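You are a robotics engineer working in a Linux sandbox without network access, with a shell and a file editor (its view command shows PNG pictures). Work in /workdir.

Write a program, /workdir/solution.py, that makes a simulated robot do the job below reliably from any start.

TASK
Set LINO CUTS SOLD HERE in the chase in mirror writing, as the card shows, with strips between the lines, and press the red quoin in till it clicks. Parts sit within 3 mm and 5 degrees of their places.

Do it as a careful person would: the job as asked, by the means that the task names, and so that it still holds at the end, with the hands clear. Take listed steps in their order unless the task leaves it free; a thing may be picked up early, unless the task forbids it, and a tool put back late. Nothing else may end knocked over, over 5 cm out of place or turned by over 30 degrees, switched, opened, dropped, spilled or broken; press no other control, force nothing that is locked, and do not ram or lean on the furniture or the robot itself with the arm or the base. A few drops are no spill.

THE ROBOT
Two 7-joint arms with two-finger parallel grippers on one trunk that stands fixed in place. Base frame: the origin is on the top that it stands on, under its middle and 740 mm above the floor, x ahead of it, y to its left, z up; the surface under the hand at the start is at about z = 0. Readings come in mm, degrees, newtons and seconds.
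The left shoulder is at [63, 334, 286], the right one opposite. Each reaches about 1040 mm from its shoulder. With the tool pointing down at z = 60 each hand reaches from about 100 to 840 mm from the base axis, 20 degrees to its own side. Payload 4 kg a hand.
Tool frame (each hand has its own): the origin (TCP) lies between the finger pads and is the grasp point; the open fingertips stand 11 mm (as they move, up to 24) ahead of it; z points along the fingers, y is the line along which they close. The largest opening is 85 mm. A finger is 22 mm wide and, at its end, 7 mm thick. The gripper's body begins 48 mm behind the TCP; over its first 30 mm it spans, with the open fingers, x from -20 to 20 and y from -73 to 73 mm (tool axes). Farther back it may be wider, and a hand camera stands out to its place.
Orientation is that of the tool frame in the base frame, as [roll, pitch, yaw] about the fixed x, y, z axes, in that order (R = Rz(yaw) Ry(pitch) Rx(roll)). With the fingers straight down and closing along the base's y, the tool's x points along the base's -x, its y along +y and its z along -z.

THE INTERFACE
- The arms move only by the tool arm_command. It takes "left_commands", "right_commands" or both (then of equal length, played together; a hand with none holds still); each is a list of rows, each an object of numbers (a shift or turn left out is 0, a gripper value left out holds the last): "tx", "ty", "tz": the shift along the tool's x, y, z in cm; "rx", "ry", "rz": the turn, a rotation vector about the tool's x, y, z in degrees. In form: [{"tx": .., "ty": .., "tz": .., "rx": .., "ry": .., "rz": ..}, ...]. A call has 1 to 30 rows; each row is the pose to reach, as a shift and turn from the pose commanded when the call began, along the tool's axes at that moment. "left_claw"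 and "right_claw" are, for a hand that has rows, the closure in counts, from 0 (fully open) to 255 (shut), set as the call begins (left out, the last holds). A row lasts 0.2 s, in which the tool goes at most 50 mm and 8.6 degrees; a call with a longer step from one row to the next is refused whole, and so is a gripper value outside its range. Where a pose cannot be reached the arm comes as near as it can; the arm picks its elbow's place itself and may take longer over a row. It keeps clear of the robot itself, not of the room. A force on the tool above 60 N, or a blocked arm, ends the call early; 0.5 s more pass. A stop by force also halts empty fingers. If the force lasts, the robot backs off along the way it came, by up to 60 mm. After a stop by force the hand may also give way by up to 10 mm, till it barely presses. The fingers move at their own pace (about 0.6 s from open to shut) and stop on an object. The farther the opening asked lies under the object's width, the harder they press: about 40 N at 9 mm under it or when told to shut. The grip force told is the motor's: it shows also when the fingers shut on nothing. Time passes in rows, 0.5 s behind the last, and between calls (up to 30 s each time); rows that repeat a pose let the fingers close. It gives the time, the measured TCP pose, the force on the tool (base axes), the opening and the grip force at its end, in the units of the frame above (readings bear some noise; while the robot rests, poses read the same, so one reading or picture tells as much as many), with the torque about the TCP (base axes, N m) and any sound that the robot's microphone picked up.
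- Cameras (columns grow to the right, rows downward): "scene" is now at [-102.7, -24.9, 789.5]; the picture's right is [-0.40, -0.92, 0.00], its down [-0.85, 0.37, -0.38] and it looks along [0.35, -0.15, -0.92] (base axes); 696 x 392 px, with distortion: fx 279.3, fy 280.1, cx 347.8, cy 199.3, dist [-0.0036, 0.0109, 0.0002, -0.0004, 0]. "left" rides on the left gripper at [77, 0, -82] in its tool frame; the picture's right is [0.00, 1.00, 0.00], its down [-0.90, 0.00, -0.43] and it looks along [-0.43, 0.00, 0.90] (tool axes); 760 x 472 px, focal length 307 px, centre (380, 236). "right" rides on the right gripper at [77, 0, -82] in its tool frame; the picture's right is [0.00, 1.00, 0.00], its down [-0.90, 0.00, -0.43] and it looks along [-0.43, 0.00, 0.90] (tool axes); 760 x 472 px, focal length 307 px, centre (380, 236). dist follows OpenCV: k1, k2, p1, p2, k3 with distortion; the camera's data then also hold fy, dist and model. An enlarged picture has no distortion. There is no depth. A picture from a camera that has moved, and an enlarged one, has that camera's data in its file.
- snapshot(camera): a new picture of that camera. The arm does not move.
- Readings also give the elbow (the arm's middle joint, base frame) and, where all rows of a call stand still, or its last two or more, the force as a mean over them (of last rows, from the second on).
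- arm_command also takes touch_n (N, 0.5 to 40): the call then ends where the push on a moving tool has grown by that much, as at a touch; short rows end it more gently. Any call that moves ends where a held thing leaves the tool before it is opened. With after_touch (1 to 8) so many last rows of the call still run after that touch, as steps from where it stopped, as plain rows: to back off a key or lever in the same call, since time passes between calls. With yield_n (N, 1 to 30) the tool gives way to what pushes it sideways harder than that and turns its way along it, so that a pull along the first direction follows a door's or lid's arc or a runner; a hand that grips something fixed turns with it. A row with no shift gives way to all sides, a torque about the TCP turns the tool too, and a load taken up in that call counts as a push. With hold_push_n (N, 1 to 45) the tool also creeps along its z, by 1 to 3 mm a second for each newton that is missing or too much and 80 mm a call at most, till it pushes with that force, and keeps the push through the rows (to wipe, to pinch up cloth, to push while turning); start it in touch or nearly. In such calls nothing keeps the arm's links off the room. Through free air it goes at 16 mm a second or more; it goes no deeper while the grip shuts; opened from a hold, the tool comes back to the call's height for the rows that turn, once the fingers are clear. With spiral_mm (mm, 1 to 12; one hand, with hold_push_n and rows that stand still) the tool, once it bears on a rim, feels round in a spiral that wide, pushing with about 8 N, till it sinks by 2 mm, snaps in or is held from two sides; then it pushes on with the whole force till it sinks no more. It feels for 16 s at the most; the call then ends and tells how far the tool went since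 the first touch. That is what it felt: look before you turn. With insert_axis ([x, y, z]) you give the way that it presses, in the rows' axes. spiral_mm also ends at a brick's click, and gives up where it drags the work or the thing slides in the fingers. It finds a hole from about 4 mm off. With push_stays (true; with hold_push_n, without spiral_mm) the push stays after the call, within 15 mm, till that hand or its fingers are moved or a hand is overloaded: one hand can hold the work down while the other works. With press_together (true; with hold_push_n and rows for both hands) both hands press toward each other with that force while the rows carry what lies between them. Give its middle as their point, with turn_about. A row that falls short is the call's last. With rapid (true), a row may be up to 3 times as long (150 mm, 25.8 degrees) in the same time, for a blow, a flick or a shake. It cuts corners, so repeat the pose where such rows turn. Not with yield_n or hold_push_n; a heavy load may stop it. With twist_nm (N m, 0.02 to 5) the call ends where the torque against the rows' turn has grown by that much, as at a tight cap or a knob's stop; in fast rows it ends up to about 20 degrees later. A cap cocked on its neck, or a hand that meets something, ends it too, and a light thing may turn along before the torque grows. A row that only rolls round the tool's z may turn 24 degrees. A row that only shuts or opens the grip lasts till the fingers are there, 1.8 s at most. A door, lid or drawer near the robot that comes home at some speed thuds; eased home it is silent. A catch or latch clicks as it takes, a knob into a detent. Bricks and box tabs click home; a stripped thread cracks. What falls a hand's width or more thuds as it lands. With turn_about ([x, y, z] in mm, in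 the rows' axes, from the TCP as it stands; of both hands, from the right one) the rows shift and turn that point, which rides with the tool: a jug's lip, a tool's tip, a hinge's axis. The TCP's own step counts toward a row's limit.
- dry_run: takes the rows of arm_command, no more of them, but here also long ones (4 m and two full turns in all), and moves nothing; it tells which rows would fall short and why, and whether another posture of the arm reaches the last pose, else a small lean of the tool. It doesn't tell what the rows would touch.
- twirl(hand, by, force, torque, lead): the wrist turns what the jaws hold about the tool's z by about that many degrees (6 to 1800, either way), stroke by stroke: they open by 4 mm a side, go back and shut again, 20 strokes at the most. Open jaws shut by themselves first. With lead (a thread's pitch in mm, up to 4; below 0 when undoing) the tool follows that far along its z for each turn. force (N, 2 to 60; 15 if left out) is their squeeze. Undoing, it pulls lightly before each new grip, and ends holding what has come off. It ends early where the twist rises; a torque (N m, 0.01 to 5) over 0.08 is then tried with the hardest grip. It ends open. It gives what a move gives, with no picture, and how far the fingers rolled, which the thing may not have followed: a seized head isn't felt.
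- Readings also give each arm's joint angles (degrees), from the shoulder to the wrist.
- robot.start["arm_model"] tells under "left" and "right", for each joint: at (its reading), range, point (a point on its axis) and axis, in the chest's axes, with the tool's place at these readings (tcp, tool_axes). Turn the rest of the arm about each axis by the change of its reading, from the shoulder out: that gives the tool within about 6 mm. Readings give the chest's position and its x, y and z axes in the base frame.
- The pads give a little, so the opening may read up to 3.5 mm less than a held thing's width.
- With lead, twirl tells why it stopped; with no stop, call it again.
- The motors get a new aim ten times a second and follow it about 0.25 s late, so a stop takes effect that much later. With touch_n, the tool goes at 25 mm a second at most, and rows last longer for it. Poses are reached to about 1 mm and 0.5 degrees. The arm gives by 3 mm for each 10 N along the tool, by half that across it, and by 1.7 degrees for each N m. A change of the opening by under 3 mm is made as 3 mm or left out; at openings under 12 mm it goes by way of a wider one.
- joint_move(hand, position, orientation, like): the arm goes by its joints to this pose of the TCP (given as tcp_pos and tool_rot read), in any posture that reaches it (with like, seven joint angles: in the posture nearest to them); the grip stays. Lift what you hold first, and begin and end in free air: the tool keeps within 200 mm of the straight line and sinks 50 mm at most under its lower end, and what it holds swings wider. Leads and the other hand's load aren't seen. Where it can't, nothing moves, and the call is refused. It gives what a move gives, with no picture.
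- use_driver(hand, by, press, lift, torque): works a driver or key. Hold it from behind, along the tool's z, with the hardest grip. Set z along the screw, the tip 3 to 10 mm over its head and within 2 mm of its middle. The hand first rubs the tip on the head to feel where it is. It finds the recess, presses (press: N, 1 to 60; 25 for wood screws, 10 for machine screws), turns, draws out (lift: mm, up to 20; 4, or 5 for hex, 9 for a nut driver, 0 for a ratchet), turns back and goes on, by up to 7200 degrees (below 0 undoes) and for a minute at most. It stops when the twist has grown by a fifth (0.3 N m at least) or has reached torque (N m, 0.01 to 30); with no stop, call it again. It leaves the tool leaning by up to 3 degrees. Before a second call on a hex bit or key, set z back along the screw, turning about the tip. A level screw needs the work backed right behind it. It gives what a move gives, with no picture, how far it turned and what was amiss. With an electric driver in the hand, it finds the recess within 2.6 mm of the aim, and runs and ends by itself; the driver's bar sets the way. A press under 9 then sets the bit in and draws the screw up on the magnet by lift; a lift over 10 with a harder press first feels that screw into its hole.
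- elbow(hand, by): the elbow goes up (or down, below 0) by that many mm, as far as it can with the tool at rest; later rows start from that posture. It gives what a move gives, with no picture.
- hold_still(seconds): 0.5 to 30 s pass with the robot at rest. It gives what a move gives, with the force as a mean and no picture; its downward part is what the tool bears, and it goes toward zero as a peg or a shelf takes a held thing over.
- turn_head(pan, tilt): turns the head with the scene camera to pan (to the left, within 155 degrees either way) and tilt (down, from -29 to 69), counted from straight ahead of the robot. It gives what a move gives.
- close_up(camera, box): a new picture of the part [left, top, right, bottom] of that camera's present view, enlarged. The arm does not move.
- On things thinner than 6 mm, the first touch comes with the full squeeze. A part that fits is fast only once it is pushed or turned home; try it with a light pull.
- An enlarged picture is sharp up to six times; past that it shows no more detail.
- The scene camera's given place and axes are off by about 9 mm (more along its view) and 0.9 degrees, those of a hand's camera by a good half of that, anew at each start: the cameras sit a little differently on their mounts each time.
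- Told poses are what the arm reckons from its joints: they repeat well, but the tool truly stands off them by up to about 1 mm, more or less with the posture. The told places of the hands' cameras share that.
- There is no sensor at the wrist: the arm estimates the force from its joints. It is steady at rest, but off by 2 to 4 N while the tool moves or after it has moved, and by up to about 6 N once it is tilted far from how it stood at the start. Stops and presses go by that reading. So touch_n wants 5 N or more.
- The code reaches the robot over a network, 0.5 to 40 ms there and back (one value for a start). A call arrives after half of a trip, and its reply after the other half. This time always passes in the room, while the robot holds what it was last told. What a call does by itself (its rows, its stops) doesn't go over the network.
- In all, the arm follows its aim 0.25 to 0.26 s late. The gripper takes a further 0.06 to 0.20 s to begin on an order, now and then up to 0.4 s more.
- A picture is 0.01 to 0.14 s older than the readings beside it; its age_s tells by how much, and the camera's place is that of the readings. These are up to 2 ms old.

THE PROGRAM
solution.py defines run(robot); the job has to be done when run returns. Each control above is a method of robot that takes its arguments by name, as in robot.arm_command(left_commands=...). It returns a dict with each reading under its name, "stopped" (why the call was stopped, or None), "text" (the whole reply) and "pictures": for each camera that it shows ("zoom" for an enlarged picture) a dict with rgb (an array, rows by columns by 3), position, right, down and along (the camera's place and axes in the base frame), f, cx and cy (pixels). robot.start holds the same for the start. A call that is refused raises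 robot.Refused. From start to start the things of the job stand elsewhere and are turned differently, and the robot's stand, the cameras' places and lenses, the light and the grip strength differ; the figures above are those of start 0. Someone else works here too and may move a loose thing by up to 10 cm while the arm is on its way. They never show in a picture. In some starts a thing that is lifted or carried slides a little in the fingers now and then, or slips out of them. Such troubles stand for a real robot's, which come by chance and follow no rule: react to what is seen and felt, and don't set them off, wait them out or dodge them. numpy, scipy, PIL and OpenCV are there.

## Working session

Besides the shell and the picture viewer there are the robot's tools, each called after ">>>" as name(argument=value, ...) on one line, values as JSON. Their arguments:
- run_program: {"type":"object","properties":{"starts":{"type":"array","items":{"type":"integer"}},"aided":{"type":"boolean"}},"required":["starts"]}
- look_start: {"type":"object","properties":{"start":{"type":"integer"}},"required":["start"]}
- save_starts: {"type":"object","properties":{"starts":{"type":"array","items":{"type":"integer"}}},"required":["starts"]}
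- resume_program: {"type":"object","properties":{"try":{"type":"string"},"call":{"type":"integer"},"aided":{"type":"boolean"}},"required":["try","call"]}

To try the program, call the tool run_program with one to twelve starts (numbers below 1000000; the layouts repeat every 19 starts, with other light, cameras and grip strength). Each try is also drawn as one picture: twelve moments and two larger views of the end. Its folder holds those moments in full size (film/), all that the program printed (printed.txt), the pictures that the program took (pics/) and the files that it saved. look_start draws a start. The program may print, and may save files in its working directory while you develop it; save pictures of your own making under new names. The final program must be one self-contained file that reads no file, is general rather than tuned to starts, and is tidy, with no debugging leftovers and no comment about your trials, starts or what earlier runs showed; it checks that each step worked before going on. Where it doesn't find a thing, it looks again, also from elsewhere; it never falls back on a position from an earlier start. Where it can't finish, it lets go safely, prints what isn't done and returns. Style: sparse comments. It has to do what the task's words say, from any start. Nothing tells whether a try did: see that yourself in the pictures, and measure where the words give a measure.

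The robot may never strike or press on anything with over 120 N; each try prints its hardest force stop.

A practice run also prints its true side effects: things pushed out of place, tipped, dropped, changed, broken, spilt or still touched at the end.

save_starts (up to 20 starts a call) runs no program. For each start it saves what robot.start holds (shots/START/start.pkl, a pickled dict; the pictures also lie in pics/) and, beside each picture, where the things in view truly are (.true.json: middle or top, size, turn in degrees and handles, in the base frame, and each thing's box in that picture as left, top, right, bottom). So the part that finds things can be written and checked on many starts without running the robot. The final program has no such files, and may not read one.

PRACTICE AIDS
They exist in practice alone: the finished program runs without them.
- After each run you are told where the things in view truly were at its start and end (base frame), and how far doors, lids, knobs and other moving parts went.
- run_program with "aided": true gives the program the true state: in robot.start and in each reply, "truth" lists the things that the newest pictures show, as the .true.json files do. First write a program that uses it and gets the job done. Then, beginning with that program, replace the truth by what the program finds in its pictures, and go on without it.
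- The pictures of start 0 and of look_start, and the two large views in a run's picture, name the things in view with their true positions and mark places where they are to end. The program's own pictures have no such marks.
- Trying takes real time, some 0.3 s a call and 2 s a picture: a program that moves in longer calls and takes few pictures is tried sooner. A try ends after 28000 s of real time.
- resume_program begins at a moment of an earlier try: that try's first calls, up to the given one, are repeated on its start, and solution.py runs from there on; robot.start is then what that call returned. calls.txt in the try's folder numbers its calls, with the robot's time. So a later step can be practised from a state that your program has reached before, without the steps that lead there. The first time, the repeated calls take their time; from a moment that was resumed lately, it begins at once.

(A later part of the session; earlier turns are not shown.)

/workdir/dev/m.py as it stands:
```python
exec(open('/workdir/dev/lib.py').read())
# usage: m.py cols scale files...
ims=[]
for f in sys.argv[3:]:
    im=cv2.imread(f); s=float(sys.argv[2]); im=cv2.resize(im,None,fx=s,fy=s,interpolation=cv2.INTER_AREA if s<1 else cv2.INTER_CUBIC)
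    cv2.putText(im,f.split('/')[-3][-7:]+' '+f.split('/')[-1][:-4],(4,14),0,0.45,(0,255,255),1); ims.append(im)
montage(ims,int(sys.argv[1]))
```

>>> run_program(starts=[0,1,2,5])

```text
start 0: the program ran to its end; ended at 1337 s after 784 calls; force stops 0; side effects: none; picture: runs/015_start0/film.png
truly, at the start (base frame, mm): type chase middle [247.0, -77.0, 9.0], turned -95.0 degrees; letter l block middle [176.0, -346.0, 12.0], turned -63.0 degrees; letter i block middle [137.0, -196.0, 12.0], turned 11.0 degrees; letter n block middle [124.0, 182.0, 12.0], turned -32.0 degrees; letter o block middle [290.0, -315.0, 12.0], turned -100.0 degrees; spacing strip middle [322.0, 67.0, 6.0], turned 34.0 degrees; letter c block middle [187.0, 132.0, 12.0], turned -141.0 degrees; letter u block middle [247.0, 195.0, 12.0], turned 163.0 degrees; letter t block middle [353.0, -313.0, 12.0], turned -9.0 degrees; letter s block middle [300.0, 253.0, 12.0], turned -160.0 degrees; spacing strip middle [381.0, 151.0, 6.0], turned -170.0 degrees; letter s block middle [178.0, 75.0, 12.0], turned -136.0 degrees; letter o block middle [488.0, -319.0, 12.0], turned 8.0 degrees; letter l block middle [243.0, -437.0, 12.0], turned 101.0 degrees; letter d block middle [314.0, -370.0, 12.0], turned -176.0 degrees; spacing strip middle [391.0, -228.0, 6.0], turned -62.0 degrees
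truly, at the end (base frame, mm): type chase middle [247.0, -77.0, 9.0], turned -95.0 degrees; letter l block middle [308.0, -121.0, 18.0], turned -95.0 degrees; letter i block middle [309.0, -101.0, 18.0], turned -95.0 degrees; letter n block middle [311.0, -77.0, 18.0], turned -95.0 degrees; letter o block middle [314.0, -46.0, 18.0], turned 85.0 degrees; spacing strip middle [181.0, -72.0, 12.0], turned -95.0 degrees; letter c block middle [262.0, -116.0, 18.0], turned -95.0 degrees; letter u block middle [264.0, -90.0, 18.0], turned -95.0 degrees; letter t block middle [266.0, -63.0, 18.0], turned -95.0 degrees; letter s block middle [268.0, -40.0, 18.0], turned 85.0 degrees; spacing strip middle [242.0, -77.0, 12.0], turned 85.0 degrees; letter s block middle [216.0, -114.0, 18.0], turned 85.0 degrees; letter o block middle [218.0, -89.0, 18.0], turned -95.0 degrees; letter l block middle [220.0, -63.0, 18.0], turned -95.0 degrees; letter d block middle [222.0, -38.0, 18.0], turned -95.0 degrees; spacing strip middle [288.0, -81.0, 12.0], turned -95.0 degrees
Trying again: the strip does not slide.
Trying again: the left arm cannot get out of the way.
Trying again: the left arm cannot get out of the way.
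Trying again: the left arm cannot get out of the way.
Trying again: the left arm cannot get out of the way.
Trying again: the left arm cannot get out of the way.
Trying again: the left arm cannot get out of the way.
Trying again: the left arm cannot get out of the way.
Trying again: the left arm cannot get out of the way.
Trying again: the left arm cannot get out of the way.
Trying again: the left arm cannot get out of the way.
Trying again: the left arm cannot get out of the way.
Trying again: the left arm cannot get out of the way.
Trying again: the left arm cannot get out of the way.
Trying again: the left arm cannot get out of the way.
Trying again: the left arm cannot get out of the way.
Trying again: the left arm cannot get out of the way.
Trying again: the left arm cannot get out of the way.
Trying again: the left arm cannot get out of the way.
Trying again: the left arm cannot get out of the way.
Not done: the strip could not be set.
calls 784, 1072 s

start 1: the program ran to its end; ended at 1384 s after 816 calls; force stops 1, the hardest at 60 N; side effects: forme cuts4 is still touched; picture: runs/015_start1/film.png
truly, at the start (base frame, mm): type chase middle [323.0, 96.0, 9.0], turned 91.0 degrees; letter l block middle [227.0, 324.0, 12.0], turned 35.0 degrees; letter i block middle [433.0, -51.0, 12.0], turned -5.0 degrees; letter n block middle [425.0, 336.0, 12.0], turned 13.0 degrees; letter o block middle [212.0, -244.0, 12.0], turned 71.0 degrees; spacing strip middle [347.0, 273.0, 6.0], turned -112.0 degrees; letter c block middle [65.0, 203.0, 12.0], turned 103.0 degrees; letter u block middle [425.0, 419.0, 12.0], turned 140.0 degrees; letter t block middle [160.0, 127.0, 12.0], turned -85.0 degrees; letter s block middle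 [148.0, 226.0, 12.0], turned 73.0 degrees; spacing strip middle [355.0, 432.0, 6.0], turned -75.0 degrees; letter s block middle [197.0, -3.0, 12.0], turned -165.0 degrees; letter o block middle [145.0, -20.0, 12.0], turned -158.0 degrees; letter l block middle [458.0, -120.0, 12.0], turned -24.0 degrees; letter d block middle [435.0, -210.0, 12.0], turned -37.0 degrees; spacing strip middle [335.0, -63.0, 6.0], turned -100.0 degrees
truly, at the end (base frame, mm): type chase middle [323.0, 96.0, 9.0], turned 91.0 degrees; letter l block middle [258.0, 133.0, 18.0], turned 91.0 degrees; letter i block middle [258.0, 113.0, 18.0], turned -89.0 degrees; letter n block middle [258.0, 89.0, 18.0], turned 91.0 degrees; letter o block middle [259.0, 59.0, 18.0], turned 91.0 degrees; spacing strip middle [338.0, 96.0, 14.0], turned -87.0 degrees; letter c block middle [304.0, 133.0, 18.0], turned 91.0 degrees; letter u block middle [304.0, 107.0, 18.0], turned 91.0 degrees; letter t block middle [305.0, 80.0, 18.0], turned 91.0 degrees; letter s block middle [352.0, 132.0, 33.0], turned 91.0 degrees; spacing strip middle [355.0, 432.0, 6.0], turned -75.0 degrees; letter s block middle [305.0, 57.0, 18.0], turned 91.0 degrees; letter o block middle [145.0, -20.0, 12.0], turned -158.0 degrees; letter l block middle [458.0, -120.0, 12.0], turned -24.0 degrees; letter d block middle [435.0, -210.0, 12.0], turned -37.0 degrees; spacing strip middle [281.0, 95.0, 12.0], turned -89.0 degrees
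Trying again: the S met something on its way in.
Trying again: the S met something on its way in.
Trying again: the S met something on its way in.
Trying again: the S met something on its way in.
Trying again: the S met something on its way in.
Trying again: the S met something on its way in.
Trying again: the S met something on its way in.
Trying again: the S met something on its way in.
Trying again: the S met something on its way in.
Trying again: the S met something on its way in.
Trying again: the S met something on its way in.
Trying again: the S met something on its way in.
Trying again: the S met something on its way in.
Trying again: the S met something on its way in.
Trying again: the S met something on its way in.
Trying again: the S met something on its way in.
Trying again: the S met something on its way in.
Trying again: the S met something on its way in.
Trying again: the S met something on its way in.
Not done: the S could not be set.
calls 816, 1119 s

start 2: the program ran to its end; ended at 1667 s after 1040 calls; force stops 0; side effects: none; picture: runs/015_start2/film.png
truly, at the start (base frame, mm): type chase middle [507.0, 3.0, 9.0], turned -1.0 degrees; letter l block middle [632.0, 167.0, 12.0], turned 145.0 degrees; letter i block middle [713.0, -114.0, 12.0], turned -79.0 degrees; letter n block middle [344.0, -52.0, 12.0], turned -114.0 degrees; letter o block middle [734.0, -189.0, 12.0], turned 120.0 degrees; spacing strip middle [367.0, 68.0, 6.0], turned 11.0 degrees; letter c block middle [371.0, 144.0, 12.0], turned 125.0 degrees; letter u block middle [366.0, 9.0, 12.0], turned 147.0 degrees; letter t block middle [662.0, -155.0, 12.0], turned -171.0 degrees; letter s block middle [270.0, -6.0, 12.0], turned 120.0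 degrees; spacing strip middle [156.0, 107.0, 6.0], turned 136.0 degrees; letter s block middle [238.0, -74.0, 12.0], turned -12.0 degrees; letter o block middle [892.0, 84.0, 12.0], turned 157.0 degrees; letter l block middle [788.0, 1.0, 12.0], turned 15.0 degrees; letter d block middle [644.0, 24.0, 12.0], turned 34.0 degrees; spacing strip middle [647.0, 91.0, 6.0], turned 19.0 degrees
truly, at the end (base frame, mm): type chase middle [507.0, 3.0, 9.0], turned -1.0 degrees; letter l block middle [547.0, 66.0, 18.0], turned -1.0 degrees; letter i block middle [527.0, 67.0, 18.0], turned 179.0 degrees; letter n block middle [503.0, 67.0, 18.0], turned 179.0 degrees; letter o block middle [472.0, 68.0, 18.0], turned -1.0 degrees; spacing strip middle [508.0, 44.0, 12.0], turned -1.0 degrees; letter c block middle [545.0, 20.0, 18.0], turned -1.0 degrees; letter u block middle [518.0, 21.0, 18.0], turned -1.0 degrees; letter t block middle [492.0, 21.0, 18.0], turned -1.0 degrees; letter s block middle [468.0, 22.0, 18.0], turned 179.0 degrees; spacing strip middle [507.0, -2.0, 12.0], turned -1.0 degrees; letter s block middle [546.0, -26.0, 18.0], turned 179.0 degrees; letter o block middle [521.0, -25.0, 18.0], turned -1.0 degrees; letter l block middle [495.0, -25.0, 18.0], turned -1.0 degrees; letter d block middle [469.0, -24.0, 18.0], turned -1.0 degrees; spacing strip middle [506.0, -48.0, 12.0], turned -1.0 degrees
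Trying again: the S met something on its way in.
Trying again: the S met something on its way in.
Trying again: the S met something on its way in.
Trying again: the S met something on its way in.
Not done: no quoin was found.
calls 1040, 1308 s

start 5: the program ran to its end; ended at 1948 s after 1069 calls; force stops 0; side effects: none; picture: runs/015_start5/film.png
truly, at the start (base frame, mm): type chase middle [326.0, -312.0, 9.0], turned -94.0 degrees; letter l block middle [245.0, -458.0, 12.0], turned 52.0 degrees; letter n block middle [257.0, -3.0, 12.0], turned 76.0 degrees; letter o block middle [448.0, -457.0, 12.0], turned -44.0 degrees; spacing strip middle [411.0, -139.0, 6.0], turned 52.0 degrees; letter c block middle [115.0, -32.0, 12.0], turned -60.0 degrees; letter u block middle [251.0, -176.0, 12.0], turned 84.0 degrees; letter s block middle [241.0, 69.0, 12.0], turned -89.0 degrees; spacing strip middle [399.0, 43.0, 6.0], turned 132.0 degrees; letter s block middle [347.0, -40.0, 12.0], turned 68.0 degrees; letter o block middle [439.0, -513.0, 12.0], turned 58.0 degrees; letter l block middle [466.0, -587.0, 12.0], turned 79.0 degrees; spacing strip middle [379.0, -451.0, 6.0], turned -85.0 degrees; letter h block middle [315.0, -427.0, 12.0], turned 3.0 degrees; letter e block middle [356.0, -680.0, 12.0], turned 130.0 degrees; letter r block middle [458.0, -48.0, 12.0], turned -166.0 degrees
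truly, at the end (base frame, mm): type chase middle [326.0, -313.0, 9.0], turned -94.0 degrees; letter l block middle [388.0, -356.0, 18.0], turned -94.0 degrees; letter i block middle [389.0, -336.0, 18.0], turned -94.0 degrees; letter n block middle [391.0, -312.0, 18.0], turned -94.0 degrees; letter o block middle [298.0, -326.0, 18.0], turned 86.0 degrees; spacing strip middle [322.0, -313.0, 12.0], turned -94.0 degrees; letter c block middle [342.0, -352.0, 18.0], turned -94.0 degrees; letter u block middle [344.0, -326.0, 18.0], turned -94.0 degrees; letter t block middle [346.0, -299.0, 18.0], turned -94.0 degrees; letter s block middle [296.0, -351.0, 18.0], turned 86.0 degrees; spacing strip middle [368.0, -316.0, 12.0], turned -94.0 degrees; letter s block middle [347.0, -276.0, 18.0], turned -94.0 degrees; letter o block middle [393.0, -281.0, 18.0], turned -94.0 degrees; letter l block middle [300.0, -300.0, 18.0], turned -94.0 degrees; letter d block middle [301.0, -275.0, 18.0], turned -94.0 degrees; spacing strip middle [276.0, -310.0, 12.0], turned 86.0 degrees
Trying again: the quoin met something on its way in.
Trying again: the quoin met something on its way in.
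Trying again: the quoin met something on its way in.
Trying again: the quoin met something on its way in.
Trying again: the quoin met something on its way in.
Trying again: the quoin met something on its way in.
Trying again: the quoin met something on its way in.
Trying again: the quoin met something on its way in.
Trying again: the quoin met something on its way in.
Trying again: the quoin met something on its way in.
Trying again: the quoin met something on its way in.
Trying again: the quoin met something on its way in.
Trying again: the quoin met something on its way in.
Trying again: the quoin met something on its way in.
Trying again: the quoin met something on its way in.
Trying again: the quoin met something on its way in.
Trying again: the quoin met something on its way in.
Done.
calls 1069, 1854 s
```

```bash
cd /workdir; for s in 0 1 2 5; do echo == $s; grep -E "SET|PRINT|heard|stopped" runs/015_start$s/log.txt | cut -c1-260 | head -40; done
```

```text
== 0
[89 128s]   SET 107 [-1.22  0.22 -0.9 ] 0.63
[126 181s]   SET 70 [-0.31 -0.31  1.71] 0.81
[196 278s]   SET 168 [0.19 0.6  0.39] 0.62
[213 302s]   SET 140 [-0.28 -0.2  -1.17] 0.81
[235 334s]   SET 152 [-1.52  0.19  0.12] 0.93
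[259 367s]   SET 116 [ 0.46 -0.15  1.95] 0.81
[274 389s]   SET 139 [ 0.28 -0.23 -0.12] 0.88
[290 412s]   SET 106 [-0.83 -0.06  0.18] 0.87
[309 442s]   SET 120 [ 0.16 -0.31  2.32] 0.82
[329 476s]   SET 152 [ 0.26 -0.16 -0.19] 0.99
[348 501s]   SET 120 [-0.8   0.1   4.17] 0.77
[382 555s]   SET 140 [ 0.65  0.01 -1.49] 0.79
[414 607s]   SET 107 [-0.14  0.2  -0.04] 0.88
[429 632s]   SET 159 [-0.11  0.02 -0.46] 0.74
[454 670s]     l 13 {'touch_n': 10} [158.9, -68.0, 34.8] [179.9, -0.1, -94.9] F [-0.5, -0.6, -0.6] gap 0.0 q [ 67  39 -12 113  15  30   5] {'stopped': "stopped in row 9 (left hand): the force on the tool changed by as much as was asked; the commanded pose now 
[454 670s] PRINT Trying again: the strip does not slide.
[694 992s] PRINT Trying again: the left arm cannot get out of the way.
[699 996s] PRINT Trying again: the left arm cannot get out of the way.
[704 1001s] PRINT Trying again: the left arm cannot get out of the way.
[709 1005s] PRINT Trying again: the left arm cannot get out of the way.
[714 1009s] PRINT Trying again: the left arm cannot get out of the way.
[719 1014s] PRINT Trying again: the left arm cannot get out of the way.
[724 1018s] PRINT Trying again: the left arm cannot get out of the way.
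[729 1022s] PRINT Trying again: the left arm cannot get out of the way.
[734 1026s] PRINT Trying again: the left arm cannot get out of the way.
[739 1031s] PRINT Trying again: the left arm cannot get out of the way.
[744 1036s] PRINT Trying again: the left arm cannot get out of the way.
[749 1040s] PRINT Trying again: the left arm cannot get out of the way.
[754 1045s] PRINT Trying again: the left arm cannot get out of the way.
[759 1049s] PRINT Trying again: the left arm cannot get out of the way.
[764 1054s] PRINT Trying again: the left arm cannot get out of the way.
[769 1058s] PRINT Trying again: the left arm cannot get out of the way.
[774 1063s] PRINT Trying again: the left arm cannot get out of the way.
[779 1067s] PRINT Trying again: the left arm cannot get out of the way.
[784 1072s] PRINT Trying again: the left arm cannot get out of the way.
[784 1072s] PRINT Not done: the strip could not be set.
== 1
[95 132s]   SET 107 [-0.58 -0.62 -0.06] 0.95
[111 152s]   SET 70 [-0.18 -0.27  0.2 ] 1.0
[132 179s]   SET 168 [-0.45 -0.37 -0.41] 0.58
[148 200s]   SET 140 [-1.19 -0.64 -0.61] 0.75
[170 230s]   SET 152 [ 0.17  1.43 -0.11] 0.66
[202 278s]   SET 116 [-0.45 -0.81  0.93] 0.83
[221 305s]   SET 139 [ 0.56 -0.67  0.59] 0.84
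[258 363s]   SET 106 [-1.06 -0.7   0.18] 0.96
[274 386s]   SET 120 [-0.89 -0.64  1.02] 0.75
[293 416s]     r 9  [343.5, 95.8, 42.1] [179.3, 0.2, 91.0] F [-1.4, 3.8, 2.9] gap 0.0 q [ 66  46  15  93 -15  44  47] {'stopped': 'stopped in row 5 (right hand): the force on the tool passed its limit at 60 N (the readings are from after the stop); the command
[294 417s]   SET 152 [-2.65  1.37 -0.02] 0.63
[327 461s]     r 17 {'touch_n': 12} [357.5, 130.5, 52.0] [179.4, -0.9, 90.8] F [0.0, 1.5, -1.7] gap 30.0 q [ 51  48 -11  84  11  48  25] {'stopped': "stopped in row 12 (right hand): the force on the tool changed by as much as was asked; the commanded pose now 
[327 461s] PRINT Trying again: the S met something on its way in.
[353 496s]     r 17 {'touch_n': 12} [352.3, 131.0, 58.7] [180.0, 0.1, 90.9] F [-1.4, 3.0, 1.0] gap 30.0 q [ 50  48 -14  83  14  50  23] {'stopped': "stopped in row 8 (right hand): the force on the tool changed by as much as was asked; the commanded pose now li
[353 496s] PRINT Trying again: the S met something on its way in.
[379 530s]     r 17 {'touch_n': 12} [352.4, 130.8, 58.2] [-179.5, -0.2, 91.2] F [-0.1, 0.9, -0.9] gap 30.0 q [ 46  49 -21  83  20  51  19] {'stopped': "stopped in row 8 (right hand): the force on the tool changed by as much as was asked; the commanded pose now
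[379 530s] PRINT Trying again: the S met something on its way in.
[384 539s]     r 15 {'touch_n': 6} [347.1, -24.2, 36.6] [-179.4, -0.5, -0.3] F [0.1, 2.9, 2.0] gap 30.0 q [ 54  38  10 112 -12  30 -36] {'stopped': "stopped in row 15 (right hand): the force on the tool changed by as much as was asked; the commanded pose now l
[406 565s]     r 17 {'touch_n': 12} [352.7, 130.5, 58.7] [-180.0, -0.1, 91.4] F [0.2, 1.3, 0.2] gap 30.0 q [ 49  48 -14  83  14  50  23] {'stopped': "stopped in row 9 (right hand): the force on the tool changed by as much as was asked; the commanded pose now l
[406 565s] PRINT Trying again: the S met something on its way in.
[435 605s]     r 17 {'touch_n': 12} [351.8, 130.6, 58.6] [-179.8, 0.0, 91.0] F [-1.3, 2.4, 0.0] gap 30.0 q [ 51  48 -12  83  11  50  25] {'stopped': "stopped in row 9 (right hand): the force on the tool changed by as much as was asked; the commanded pose now l
[435 605s] PRINT Trying again: the S met something on its way in.
[463 642s]     r 17 {'touch_n': 12} [352.2, 130.5, 58.2] [-180.0, -0.9, 90.9] F [-1.8, 1.6, -0.8] gap 30.0 q [53 47 -7 85  6 48 29] {'stopped': "stopped in row 9 (right hand): the force on the tool changed by as much as was asked; the commanded pose now lies o
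[463 642s] PRINT Trying again: the S met something on its way in.
[490 678s]     r 17 {'touch_n': 12} [352.6, 130.1, 58.7] [-179.5, -0.4, 91.2] F [-0.2, 2.3, 2.0] gap 30.0 q [ 49  48 -15  84  13  50  24] {'stopped': "stopped in row 8 (right hand): the force on the tool changed by as much as was asked; the commanded pose now 
[490 678s] PRINT Trying again: the S met something on its way in.
[516 713s]     r 17 {'touch_n': 12} [352.2, 130.3, 58.2] [-179.9, -0.1, 90.8] F [-0.6, 0.3, 0.4] gap 30.0 q [54 47 -6 84  6 49 29] {'stopped': "stopped in row 8 (right hand): the force on the tool changed by as much as was asked; the commanded pose now lies on
[516 713s] PRINT Trying again: the S met something on its way in.
[543 750s]     r 17 {'touch_n': 12} [352.0, 131.1, 58.4] [-179.5, -0.7, 91.2] F [0.5, 3.1, 1.3] gap 30.0 q [ 46  49 -20  84  19  51  20] {'stopped': "stopped in row 8 (right hand): the force on the tool changed by as much as was asked; the commanded pose now l
[543 750s] PRINT Trying again: the S met something on its way in.
[570 788s]     r 17 {'touch_n': 12} [352.4, 130.8, 58.1] [180.0, -0.2, 91.1] F [-0.8, 1.4, 1.1] gap 30.0 q [ 49  48 -15  84  14  50  23] {'stopped': "stopped in row 9 (right hand): the force on the tool changed by as much as was asked; the commanded pose now l
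[570 788s] PRINT Trying again: the S met something on its way in.
[598 823s]     r 17 {'touch_n': 12} [352.6, 130.6, 59.1] [-179.9, -0.4, 90.8] F [0.3, 1.2, 1.3] gap 30.0 q [ 46  49 -20  84  18  51  19] {'stopped': "stopped in row 9 (right hand): the force on the tool changed by as much as was asked; the commanded pose now l
[598 823s] PRINT Trying again: the S met something on its way in.
[625 858s]     r 17 {'touch_n': 12} [352.2, 130.0, 58.3] [-179.8, -0.8, 90.8] F [0.8, 1.7, 2.2] gap 30.0 q [ 49  48 -14  84  13  49  24] {'stopped': "stopped in row 9 (right hand): the force on the tool changed by as much as was asked; the commanded pose now l
[625 858s] PRINT Trying again: the S met something on its way in.
[653 896s]     r 17 {'touch_n': 12} [352.3, 130.6, 58.6] [-179.3, -0.3, 91.1] F [-1.2, 3.9, 0.1] gap 30.0 q [ 47  49 -18  83  16  51  22] {'stopped': "stopped in row 9 (right hand): the force on the tool changed by as much as was asked; the commanded pose now 
[653 896s] PRINT Trying again: the S met something on its way in.
[679 933s]     r 17 {'touch_n': 12} [352.2, 130.5, 58.5] [-179.7, 0.0, 91.1] F [0.0, 1.3, -0.9] gap 30.0 q [ 49  48 -14  83  13  50  24] {'stopped': "stopped in row 9 (right hand): the force on the tool changed by as much as was asked; the commanded pose now l
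[679 933s] PRINT Trying again: the S met something on its way in.
== 2
[265 313s]   SET 107 [-0.84 -0.   -0.32] 0.93
[282 338s]   SET 70 [-0.11 -0.97  0.6 ] 0.96
[298 359s]   SET 168 [-0.47  0.   -0.4 ] 0.64
[315 385s]   SET 140 [ 0.12 -0.24 -0.72] 0.85
[336 414s]   SET 152 [ 1.02  0.23 -0.05] 0.98
[355 441s]   SET 116 [-0.2  -0.36  0.29] 0.77
[374 469s]   SET 139 [-0.04 -0.02 -0.1 ] 0.92
[393 495s]   SET 106 [ 0.14 -0.12 -0.36] 1.0
[408 518s]   SET 120 [-0.61 -0.25  1.56] 0.85
[453 586s]   SET 152 [ 0.89  1.28 -0.06] 0.57
[467 607s]     r 17 {'touch_n': 12} [541.2, -28.2, 55.4] [-179.7, 0.1, -0.9] F [1.8, 1.3, 0.8] gap 29.9 q [ 38  50  12  79 -12  53 -24] {'stopped': "stopped in row 10 (right hand): the force on the tool changed by as much as was asked; the commanded pose now l
[467 607s] PRINT Trying again: the S met something on its way in.
[495 642s]     r 17 {'touch_n': 12} [540.1, -28.2, 54.8] [-179.9, -0.1, -0.8] F [0.8, 1.2, 0.5] gap 29.9 q [ 24  51 -14  78  14  52 -43] {'stopped': "stopped in row 10 (right hand): the force on the tool changed by as much as was asked; the commanded pose now 
[495 642s] PRINT Trying again: the S met something on its way in.
[520 675s]     r 17 {'touch_n': 12} [540.5, -28.8, 54.0] [-179.3, -0.2, -0.6] F [-0.7, 0.7, 1.7] gap 29.9 q [ 23  51 -16  79  15  52 -43] {'stopped': "stopped in row 10 (right hand): the force on the tool changed by as much as was asked; the commanded pose now
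[520 675s] PRINT Trying again: the S met something on its way in.
[544 705s]     r 17 {'touch_n': 12} [540.9, -28.6, 53.8] [-180.0, 0.1, -0.8] F [0.7, -0.5, 0.4] gap 29.9 q [ 23  51 -17  78  16  53 -44] {'stopped': "stopped in row 10 (right hand): the force on the tool changed by as much as was asked; the commanded pose now 
[544 705s] PRINT Trying again: the S met something on its way in.
[571 743s]   SET 120 [-0.98 -0.11  1.29] 0.88
[608 800s]   SET 140 [-0.7   0.04  0.33] 0.79
[645 856s]   SET 107 [-0.17  0.03  0.22] 0.99
[662 883s]   SET 159 [-1.   -0.46 -0.21] 0.87
[698 942s]   SET 152 [-1.99 -0.01  0.07] 0.99
[735 1002s]   SET 162 [-0.74 -0.35 -0.05] 0.8
[750 1024s]   SET 156 [-0.75 -0.39  0.32] 0.94
[769 1053s]   SET 154 [-1.06 -0.27  0.14] 0.79
[784 1081s]   SET 156 [-1.15 -0.75  0.24] 0.93
[1040 1308s] PRINT Not done: no quoin was found.
== 5
[93 141s]   SET 107 [-0.13 -0.27  0.68] 0.8
[123 186s]   SET 70 [ 0.51 -0.35 -0.36] 1.0
[140 208s]   SET 168 [-0.32  1.01 -0.13] 0.71
[158 235s]   SET 140 [ 0.24 -0.41  0.05] 0.87
[180 268s]   SET 152 [ 1.11  0.19 -0.15] 1.0
[212 313s]   SET 116 [ 0.32 -0.41  0.44] 0.84
[233 343s]   SET 139 [ 0.14 -0.18 -0.41] 0.92
[252 369s]   SET 106 [ 0.19 -0.04 -0.09] 0.99
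[273 405s]   SET 120 [-1.2  -0.1   0.97] 0.86
[295 439s]   SET 152 [-1.66 -1.44 -0.3 ] 1.0
[311 463s]   SET 120 [-0.24 -0.1   0.18] 0.82
[346 518s]   SET 140 [ 0.53  0.03 -1.08] 0.84
[381 571s]   SET 107 [-0.9  -0.01  0.14] 0.93
[418 630s]   SET 159 [-0.86 -0.27 -0.66] 0.87
[458 694s]   SET 152 [-0.    0.11  0.05] 0.81
[495 752s]   SET 162 [-0.49 -0.11 -0.02] 0.83
[511 776s]   SET 156 [-0.56 -1.6  -0.17] 0.94
[527 798s]   SET 154 [-0.96 -0.23 -0.61] 0.95
[562 856s]   SET 156 [-0.69 -1.13  0.32] 0.81
[595 915s]     l 21 {'touch_n': 12} [226.4, -310.5, 68.3] [179.8, 5.0, -93.8] F [-0.8, -0.8, -1.6] gap 12.2 q [ 73  66 -12  39  12  80  14] {'stopped': "stopped in row 17 (left hand): the force on the tool changed by as much as was asked; the commanded pose no
[595 915s] PRINT Trying again: the quoin met something on its way in.
[623 967s]     l 21 {'touch_n': 12} [226.5, -304.7, 63.8] [-179.8, 0.2, -93.6] F [-0.6, 0.3, 1.0] gap 12.2 q [ 70  62 -15  52  14  68  11] {'stopped': "stopped in row 21 (left hand): the force on the tool changed by as much as was asked; the commanded pose now
[623 967s] PRINT Trying again: the quoin met something on its way in.
[650 1020s]     l 21 {'touch_n': 12} [226.4, -309.9, 68.2] [-180.0, 5.1, -93.8] F [-0.5, 0.1, 1.0] gap 12.2 q [73 66 -9 39 10 80 14] {'stopped': "stopped in row 17 (left hand): the force on the tool changed by as much as was asked; the commanded pose now lies 
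[650 1020s] PRINT Trying again: the quoin met something on its way in.
[676 1071s]     l 21 {'touch_n': 12} [226.6, -307.6, 64.9] [179.9, 1.5, -93.7] F [0.8, -1.4, 0.0] gap 12.2 q [ 67  64 -25  48  24  73   8] {'stopped': "stopped in row 19 (left hand): the force on the tool changed by as much as was asked; the commanded pose now
[676 1071s] PRINT Trying again: the quoin met something on its way in.
[703 1123s]     l 21 {'touch_n': 12} [226.6, -310.4, 67.5] [179.6, 4.3, -93.8] F [-1.2, -0.7, -0.2] gap 12.2 q [ 71  66 -15  40  15  79  12] {'stopped': "stopped in row 17 (left hand): the force on the tool changed by as much as was asked; the commanded pose n
[703 1123s] PRINT Trying again: the quoin met something on its way in.
[729 1176s]     l 21 {'touch_n': 12} [226.1, -306.0, 63.8] [-179.1, 0.7, -93.7] F [-0.7, -1.2, 0.8] gap 12.2 q [ 68  63 -22  50  22  70   8] {'stopped': "stopped in row 21 (left hand): the force on the tool changed by as much as was asked; the commanded pose n
[729 1176s] PRINT Trying again: the quoin met something on its way in.
[755 1228s]     l 21 {'touch_n': 12} [226.8, -308.3, 67.3] [179.9, 3.1, -93.6] F [-1.0, -0.7, -0.7] gap 12.2 q [ 68  66 -24  44  23  77   8] {'stopped': "stopped in row 18 (left hand): the force on the tool changed by as much as was asked; the commanded pose n
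[755 1228s] PRINT Trying again: the quoin met something on its way in.
[781 1277s]     l 21 {'touch_n': 12} [226.4, -311.1, 68.3] [-179.8, 4.5, -93.7] F [-0.3, -0.9, -0.4] gap 12.2 q [ 72  66 -14  40  15  79  12] {'stopped': "stopped in row 18 (left hand): the force on the tool changed by as much as was asked; the commanded pose 
[781 1277s] PRINT Trying again: the quoin met something on its way in.
[807 1331s]     l 21 {'touch_n': 12} [226.8, -306.3, 64.5] [-179.9, -0.2, -93.7] F [0.5, -1.1, 0.4] gap 12.2 q [76 60  2 52 -2 68 20] {'stopped': "stopped in row 21 (left hand): the force on the tool changed by as much as was asked; the commanded pose now lies
[807 1331s] PRINT Trying again: the quoin met something on its way in.
[834 1387s]     l 21 {'touch_n': 12} [226.4, -307.2, 64.1] [-179.6, 0.2, -93.7] F [-0.3, -1.4, 0.1] gap 12.2 q [ 70  62 -16  51  16  69  11] {'stopped': "stopped in row 21 (left hand): the force on the tool changed by as much as was asked; the commanded pose n
[834 1387s] PRINT Trying again: the quoin met something on its way in.
[860 1438s]     l 21 {'touch_n': 12} [226.7, -308.1, 65.2] [179.9, 0.4, -93.5] F [-0.4, -0.1, 0.9] gap 12.2 q [ 69  62 -17  50  16  70  11] {'stopped': "stopped in row 21 (left hand): the force on the tool changed by as much as was asked; the commanded pose no
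```

```bash
cd /workdir; sed -n '/^\[44[0-9] /,/^\[460 /p' runs/015_start0/log.txt | cut -c1-330 | head -40; echo; awk -F'[][ ]' '$2>=282 && $2<=296' runs/015_start1/log.txt | cut -c1-330; echo;  awk -F'[][ ]' '$2>=440 && $2<=468' runs/015_start2/log.txt | cut -c1-230; ls runs/015_start1/pics | head -100 | tr '\n' ' '
```

```text
[440 647s]     l 3 {'left_claw': 242} [320.5, 67.5, 28.8] [179.9, -0.2, 34.0] F [0.4, 1.0, 0.6] gap 16.0 q [  33   37  -17  121   25   25 -103] 
[440 647s] place strip
[441 648s]   HELD first strip [ 0.49  0.38  0.   -0.    0.   -0.21] [1.0]
[442 649s]     l 5  [320.7, 66.8, 70.7] [-180.0, -0.2, 34.0] F [0.5, -0.5, -1.5] gap 16.0 q [  29   32  -23  119   23   33 -101] 
[443 650s]     elbow [ 36  31 -12 119  12  31 -91] [320.4, 66.6, 70.3] 
[444 654s]     l 20  [174.1, -68.9, 71.1] [179.9, -0.1, -94.9] F [-1.0, 0.0, -0.2] gap 16.0 q [ 44  42 -44 110  42  45 -18] 
[445 655s]     elbow [ 64  34 -14 111  13  36   9] [174.0, -68.8, 70.8] 
[446 656s]   fit see_chase [ 0.11 -0.01  0.14  0.22 -0.25 -0.02] 0.8
[447 657s]   HELD later strip [-0.21  0.19  0.65  0.12  0.06  0.02] [1.0, 1.0, 1.0, 1.0, 0.69, 0.34, 0.34, 0.33]
[448 658s]     l 3  [175.8, -67.7, 59.8] [179.9, -0.1, -94.8] F [-0.6, 0.0, 0.8] gap 16.0 q [ 64  36 -13 111  14  34   8] 
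[449 660s]     l 11 {'touch_n': 12} [177.9, -70.6, 46.0] [179.5, 3.9, -94.9] F [1.4, 0.0, 0.7] gap 16.0 q [ 66  40 -12 107  14  39   8] 
[450 665s]     l 11 {'touch_n': 12} [177.4, -69.8, 34.8] [179.9, -0.1, -94.9] F [-0.2, 0.7, 1.8] gap 16.0 q [ 65  39 -12 112  15  31   8] 
[451 666s]     l 3 {'left_claw': 184} [177.4, -70.2, 34.6] [179.9, -0.1, -94.9] F [-0.4, -0.5, 1.4] gap 23.6 q [ 65  39 -12 112  15  31   8] 
[452 667s]     l 4  [177.5, -70.2, 66.6] [179.9, -0.1, -94.9] F [-0.5, 0.8, 0.1] gap 24.0 q [ 64  35 -14 110  13  36   9] 
[453 668s]     l 5 {'left_claw': 255} [156.6, -68.0, 54.3] [179.9, -0.1, -94.9] F [-0.7, 0.8, -1.0] gap 0.0 q [ 67  36 -13 112  14  33   6] 
[454 670s]     l 13 {'touch_n': 10} [158.9, -68.0, 34.8] [179.9, -0.1, -94.9] F [-0.5, -0.6, -0.6] gap 0.0 q [ 67  39 -12 113  15  30   5] {'stopped': "stopped in row 9 (left hand): the force on the tool changed by as much as was asked; the commanded pose now lies on the row's line, as far along as the tool got"}
[454 670s] PRINT Trying again: the strip does not slide.
[454 670s] empty_hand 
[455 671s]     l 5  [158.7, -67.8, 79.5] [179.9, -0.1, -94.9] F [0.2, 0.6, -0.5] gap 0.0 q [ 66  33 -14 111  13  37   7] 
[456 674s]     l 13  [167.6, 289.6, 240.1] [-178.4, 1.9, -32.1] F [-0.3, 0.8, -1.7] gap 0.0 q [ 42 -24  10 136   6  69  -4] 
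[457 676s]     l 12  [136.1, 609.8, 401.0] [-180.0, 0.1, -15.0] F [-0.2, -0.3, -0.3] gap 0.0 q [ 37 -38  58  94  33 106  40] 
[458 679s]     elbow [-54  -4  19  93   2  91  88] [136.6, 609.5, 400.8] 
[459 680s] look_around scene
[460 681s] look_around -> 5 H(441,265,65) R(380,252,28) E(422,55,-50) E(246,-196,126) quoin(394,-384,89) unclear []

[282 396s]     r 8  [348.9, 94.1, 70.4] [-180.0, -0.1, 90.9] F [1.0, 3.0, -2.0] gap 15.9 q [ 65  43  15  91 -14  48  46] 
[283 397s]   fit see_chase [ 0.   -0.01 -0.2  -0.09 -0.08  0.01] 0.91
[284 398s]   HELD later strip [-0.01 -0.03  0.12 -0.04 -0.07 -0.03] [1.0, 1.0, 1.0, 1.0, 1.0, 0.99, 0.42, 0.4]
[285 399s]     r 3  [347.5, 95.6, 60.0] [179.5, 0.0, 90.9] F [0.8, 2.6, -1.8] gap 15.9 q [ 65  44  15  92 -14  46  46] 
[286 401s]     r 11 {'touch_n': 12} [345.3, 97.0, 45.9] [179.7, 4.6, 90.8] F [-0.1, 3.3, -1.0] gap 15.9 q [ 68  48  18  88 -13  51  44] 
[287 404s]     r 11 {'touch_n': 12} [345.1, 97.8, 34.8] [179.3, 0.0, 90.9] F [-0.7, 2.2, 0.1] gap 15.9 q [ 66  46  15  93 -15  43  47] 
[288 405s]     r 3 {'right_claw': 184} [345.1, 97.8, 34.7] [179.3, 0.0, 90.9] F [-0.7, 2.5, 0.0] gap 24.1 q [ 66  46  15  93 -15  43  47] 
[289 406s]     r 4  [345.4, 98.0, 66.2] [179.3, 0.0, 90.9] F [-2.3, 2.0, 0.4] gap 24.1 q [ 66  43  16  92 -14  47  46] 
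[290 407s]     r 6 {'right_claw': 255} [366.3, 96.3, 54.5] [179.3, 0.0, 90.9] F [-1.5, 3.4, 0.1] gap 0.0 q [ 63  45  15  90 -14  46  48] 
[291 410s]     r 13 {'touch_n': 10} [346.1, 96.0, 35.0] [179.2, 0.0, 90.9] F [0.8, 3.6, 0.8] gap 0.0 q [ 65  46  14  93 -14  42  46] 
[292 414s]     r 7 {'touch_n': 9} [345.6, 95.7, 35.5] [178.8, -0.1, 90.9] F [7.6, 4.1, 0.0] gap 0.0 q [ 66  46  15  94 -15  42  47] 
[293 416s]     r 9  [343.5, 95.8, 42.1] [179.3, 0.2, 91.0] F [-1.4, 3.8, 2.9] gap 0.0 q [ 66  46  15  93 -15  44  47] {'stopped': 'stopped in row 5 (right hand): the force on the tool passed its limit at 60 N (the readings are from after the stop); the commanded pose is now the measured one', 'stops so far': '1, the hardest at 6
[294 417s]   fit see_chase [-0.01 -0.34 -0.19  0.12 -0.03 -0.02] 0.96
[294 417s]   SET 152 [-2.65  1.37 -0.02] 0.63
[294 417s] fetch S
[295 418s]     r 5  [344.5, 95.6, 79.7] [179.3, 0.2, 91.0] F [0.2, 2.4, -1.1] gap 0.0 q [ 66  42  16  91 -13  48  46] {'stops so far': '1, the hardest at 60 N'}
[296 420s]     r 13  [231.2, -287.6, 253.0] [179.8, -0.5, 49.8] F [-0.9, 3.6, -1.0] gap 0.0 q [ 59 -20  31 131  11  67  16] {'stops so far': '1, the hardest at 60 N'}

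[440 563s]     r 11  [506.0, -23.2, 70.6] [-180.0, -0.4, 179.3] F [-0.4, -0.4, -1.9] gap 16.0 q [ 21  48 -24  83  22  53 128] 
[441 564s]     elbow [ 24  47 -17  84  16  52 133] [505.7, -23.0, 70.6] 
[442 565s]   fit see_chase [-0.14 -0.12  0.01  0.15  0.31  0.01] 0.92
[443 565s]   HELD later strip [-0.07  0.43  0.08  0.16  0.09  0.09] [1.0, 1.0, 1.0, 0.98, 0.9, 0.57, 0.34, 0.33]
[444 566s]     r 3  [505.9, -23.1, 59.8] [-180.0, 0.1, 179.2] F [0.1, -1.3, -0.9] gap 16.0 q [ 25  48 -17  84  16  50 132] 
[445 568s]     r 11 {'touch_n': 12} [508.6, -20.8, 46.1] [-179.9, -4.8, 178.9] F [-0.2, 0.9, 0.0] gap 16.0 q [ 23  52 -19  79  15  56 135] 
[446 573s]     r 11 {'touch_n': 12} [508.7, -20.9, 34.6] [-179.9, 0.0, 179.0] F [0.0, 0.9, 1.6] gap 16.0 q [ 25  51 -17  84  17  48 131] 
[447 574s]     r 3 {'right_claw': 184} [508.6, -21.1, 33.6] [-179.9, -0.2, 179.0] F [1.6, 0.4, -0.3] gap 24.1 q [ 25  51 -17  84  17  48 131] 
[448 575s]     r 4  [509.0, -20.9, 65.8] [-180.0, -0.1, 179.0] F [1.3, -1.6, -1.6] gap 24.1 q [ 24  48 -18  83  17  52 132] 
[449 576s]     r 6 {'right_claw': 255} [506.9, -41.9, 54.9] [-180.0, -0.1, 179.0] F [0.1, 0.5, -0.9] gap 0.0 q [ 23  48 -16  86  16  48 134] 
[450 579s]     r 14 {'touch_n': 10} [507.0, -21.7, 33.8] [-179.8, -0.2, 179.0] F [-0.1, -1.4, 0.8] gap 0.0 q [ 25  51 -16  84  17  48 132] 
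[451 582s]     r 7 {'touch_n': 9} [507.2, -21.3, 33.9] [-179.4, -0.3, 178.8] F [-1.4, -8.3, 3.3] gap 0.0 q [ 26  51 -16  84  17  48 131] 
[452 585s]     r 9  [507.2, -20.8, 76.1] [180.0, -0.1, 179.0] F [0.0, 0.0, -1.5] gap 0.0 q [ 24  47 -18  83  16  53 132] 
[453 586s]   fit see_chase [-0.12 -0.07 -0.02  0.09  0.33  0.01] 0.99
[453 586s]   SET 152 [ 0.89  1.28 -0.06] 0.57
[453 586s] approach right S [237.4 -75.8   0.  168.8] tool [240. -76.  37. -11.   0.  -0.] open 54
[454 587s]     r 10 {'right_claw': 94} [239.8, -76.6, 78.3] [-179.9, 0.0, 169.0] F [0.9, -0.9, -2.3] gap 53.7 q [ 44  25 -14 129  13  27 101] 
[455 588s] approach -> True [239.2 -74.1   0.  168.3]
[456 589s]     r 3  [241.4, -74.1, 64.1] [-179.9, 0.0, 168.5] F [1.4, -0.2, 0.4] gap 53.7 q [ 45  28 -12 129  14  24 100] 
[457 591s]     r 8 {'touch_n': 8} [241.9, -73.7, 37.3] [-179.9, 0.0, 168.5] F [0.2, -0.5, -1.6] gap 53.7 q [ 47  32 -10 131  16  19  98] 
[458 592s]     r 3 {'right_claw': 201} [242.0, -74.7, 37.4] [-179.9, 0.0, 168.0] F [1.0, -0.2, -1.0] gap 29.9 q [ 47  32 -10 131  16  19  98] 
[458 592s] place S
[459 593s]   HELD first S [-0.54  0.09  0.    0.   -0.    0.09] [0.91]
[460 595s]     r 5  [241.7, -74.6, 79.8] [-179.9, 0.0, 168.0] F [1.2, 1.0, -0.7] gap 29.9 q [ 43  25 -14 129  13  28 100] 
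[461 598s]     r 13  [405.3, -49.2, 79.7] [-179.9, -0.2, 76.3] F [0.6, -0.1, -1.6] gap 29.9 q [ 46  35  10 105 -10  40  46] 
[462 600s]     r 12  [542.0, -28.6, 80.1] [-179.9, 0.1, -1.0] F [-0.2, 0.2, -1.9] gap 29.9 q [ 49  50  32  78 -28  60 -13] 
[463 602s]     elbow [ 39  48  13  78 -12  56 -24] [542.0, -28.6, 80.1] 
[464 602s]   fit see_chase [ 0.12 -0.14  0.03  0.22 -0.19 -0.07] 0.99
[465 603s]   HELD later S [-0.15  0.14  0.19  0.11  0.21  0.07] [0.86, 0.86, 0.76, 0.13, 0.13, 0.12, 0.06, 0.0]
[466 604s]     r 3  [540.1, -28.1, 66.6] [-180.0, 0.1, -1.0] F [0.2, -1.1, 0.0] gap 29.9 q [ 39  49  13  78 -12  54 -24] 
[467 607s]     r 17 {'touch_n': 12} [541.2, -28.2, 55.4] [-179.7, 0.1, -0.9] F [1.8, 1.3, 0.8] gap 29.9 q [ 38  50  12  79 -12  53 -24] {'stopped': "stopped in row 10 (right hand): the force on the tool changed by as much as was a
[467 607s] PRINT Trying again: the S met something on its way in.
[467 607s] empty_hand 
[468 608s]     r 3  [540.5, -28.3, 78.7] [-180.0, -0.1, -1.3] F [1.2, 0.2, -2.2] gap 29.9 q [ 39  48  13  78 -11  55 -25] 
000_left.json 000_left.png 000_right.json 000_right.png 000_scene.json 000_scene.png 002_scene.json 002_scene.png 015_scene.json 015_scene.png 022_left.json 022_left.png 024_left.json 024_left.png 027_left.json 027_left.png 029_left.json 029_left.png 033_left.json 033_left.png 045_right.json 045_right.png 048_right.json 048_right.png 051_right.json 051_right.png 055_right.json 055_right.png 059_right.json 059_right.png 066_zoom.json 066_zoom.png 067_scene.json 067_scene.png 068_scene.json 068_scene.png 069_zoom.json 069_zoom.png 070_zoom.json 070_zoom.png 071_zoom.json 071_zoom.png 072_zoom.json 072_zoom.png 073_zoom.json 073_zoom.png 074_zoom.json 074_zoom.png 075_zoom.json 075_zoom.png 076_scene.json 076_scene.png 078_right.json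 078_right.png 079_zoom.json 079_zoom.png 080_zoom.json 080_zoom.png 089_left.json 089_left.png 090_zoom.json 090_zoom.png 102_right.json 102_right.png 106_zoom.json 106_zoom.png 111_right.json 111_right.png 112_zoom.json 112_zoom.png 117_right.json 117_right.png 121_right.json 121_right.png 126_zoom.json 126_zoom.png 129_right.json 129_right.png 130_zoom.json 130_zoom.png 136_right.json 136_right.png 144_left.json 144_left.png 149_zoom.json 149_zoom.png 153_left.json 153_left.png 154_zoom.json 154_zoom.png 160_left.json 160_left.png 163_left.json 163_left.png 167_zoom.json 167_zoom.png 171_left.json 171_left.png 172_zoom.json 172_zoom.png 
```

```bash
cd /workdir; ls runs/015_start2/pics | grep png | awk -F_ '$1>=436 && $1<=500' | tr '\n' ' '; ls runs/015_start1/pics | grep png | awk -F_ '$1>=280 && $1<=330' | tr '\n' ' ';  ls runs/015_start0/pics | grep png | awk -F_ '$1>=440 && $1<=480' | tr '\n' ' '
```

```text
439_right.png 441_right.png 445_zoom.png 448_right.png 449_zoom.png 454_right.png 461_scene.png 468_right.png 479_right.png 484_zoom.png 490_right.png 491_zoom.png 282_right.png 286_zoom.png 290_right.png 291_zoom.png 296_right.png 300_right.png 304_zoom.png 307_right.png 308_zoom.png 313_right.png 315_right.png 320_zoom.png 323_right.png 324_zoom.png 443_right.png 447_zoom.png 451_right.png 452_zoom.png 457_right.png 459_right.png 463_zoom.png 466_right.png 467_zoom.png 472_right.png 
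```

```bash
cd /workdir; python3 dev/m.py 2 1 runs/015_start2/pics/439_right.png runs/015_start2/pics/448_right.png runs/015_start1/pics/282_right.png runs/015_start1/pics/290_right.png
```

```text
(no output)
```

View /workdir/pics/a.png

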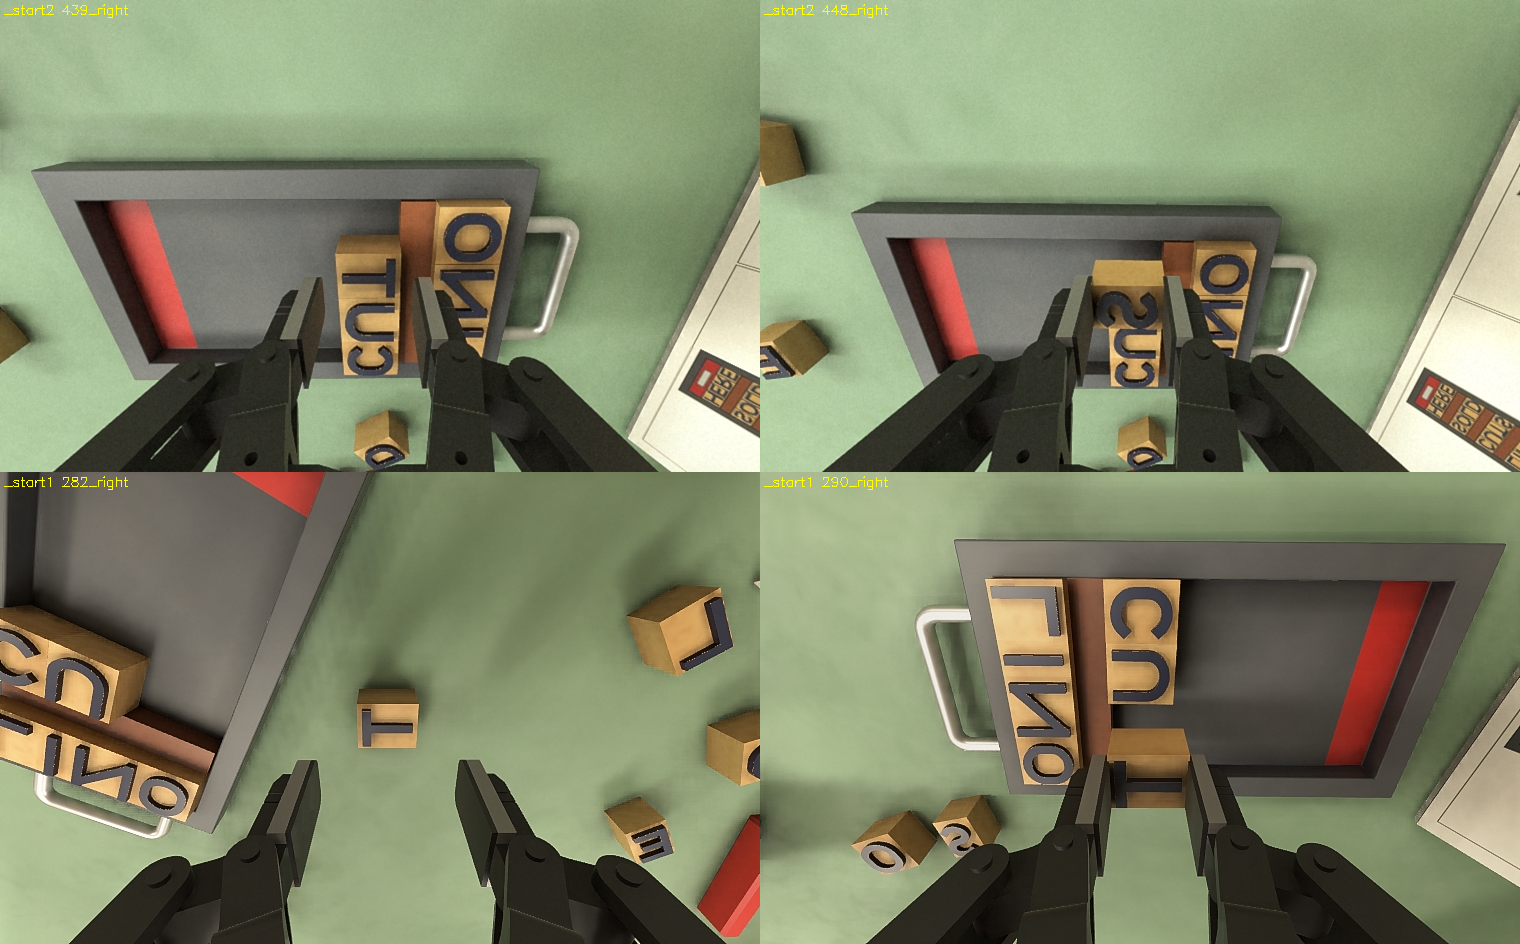

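```bash
cd /workdir; sed -n '1,30p' runs/015_start2/calls.txt | cut -c1-150; sed -n '450,456p' runs/015_start2/calls.txt | cut -c1-200; cat runs/015_start2/pics/439_right.json; ls runs/015_start2/pics | grep png | wc -l; grep -cE "snapshot|close_up" runs/015_start2/calls.txt
```

```text
1 1.3 s turn_head
2 1.3 s snapshot
3 4.2 s arm_command
4 6.3 s arm_command
5 7.7 s elbow
6 8.8 s arm_command
7 9.6 s elbow
8 10.8 s arm_command
9 12.7 s arm_command
10 13.9 s arm_command
11 15.0 s arm_command
12 16.1 s arm_command
13 17.1 s arm_command
14 19.3 s elbow
15 23.2 s arm_command
16 27.0 s arm_command
17 30.7 s arm_command
18 30.8 s snapshot
19 35.0 s arm_command
20 38.7 s arm_command
21 40.1 s elbow
22 40.2 s snapshot
23 43.6 s arm_command
24 44.7 s elbow
25 44.7 s snapshot
26 47.8 s arm_command
27 50.0 s elbow
28 50.0 s snapshot
29 53.3 s arm_command
30 55.0 s elbow
450 755.1 s arm_command
451 757.1 s arm_command
452 759.4 s arm_command
453 759.5 s snapshot
454 762.0 s arm_command
455 762.1 s snapshot
456 763.5 s arm_command
{"position": [416.1, 23.5, 145.9], "right": [0.0288, 0.9996, 0.0015], "down": [0.9018, -0.0265, 0.4313], "along": [0.4311, -0.0111, -0.9023], "f": 306.8, "cx": 380.0, "cy": 236.0, "age_s": 0.032}241
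238
```

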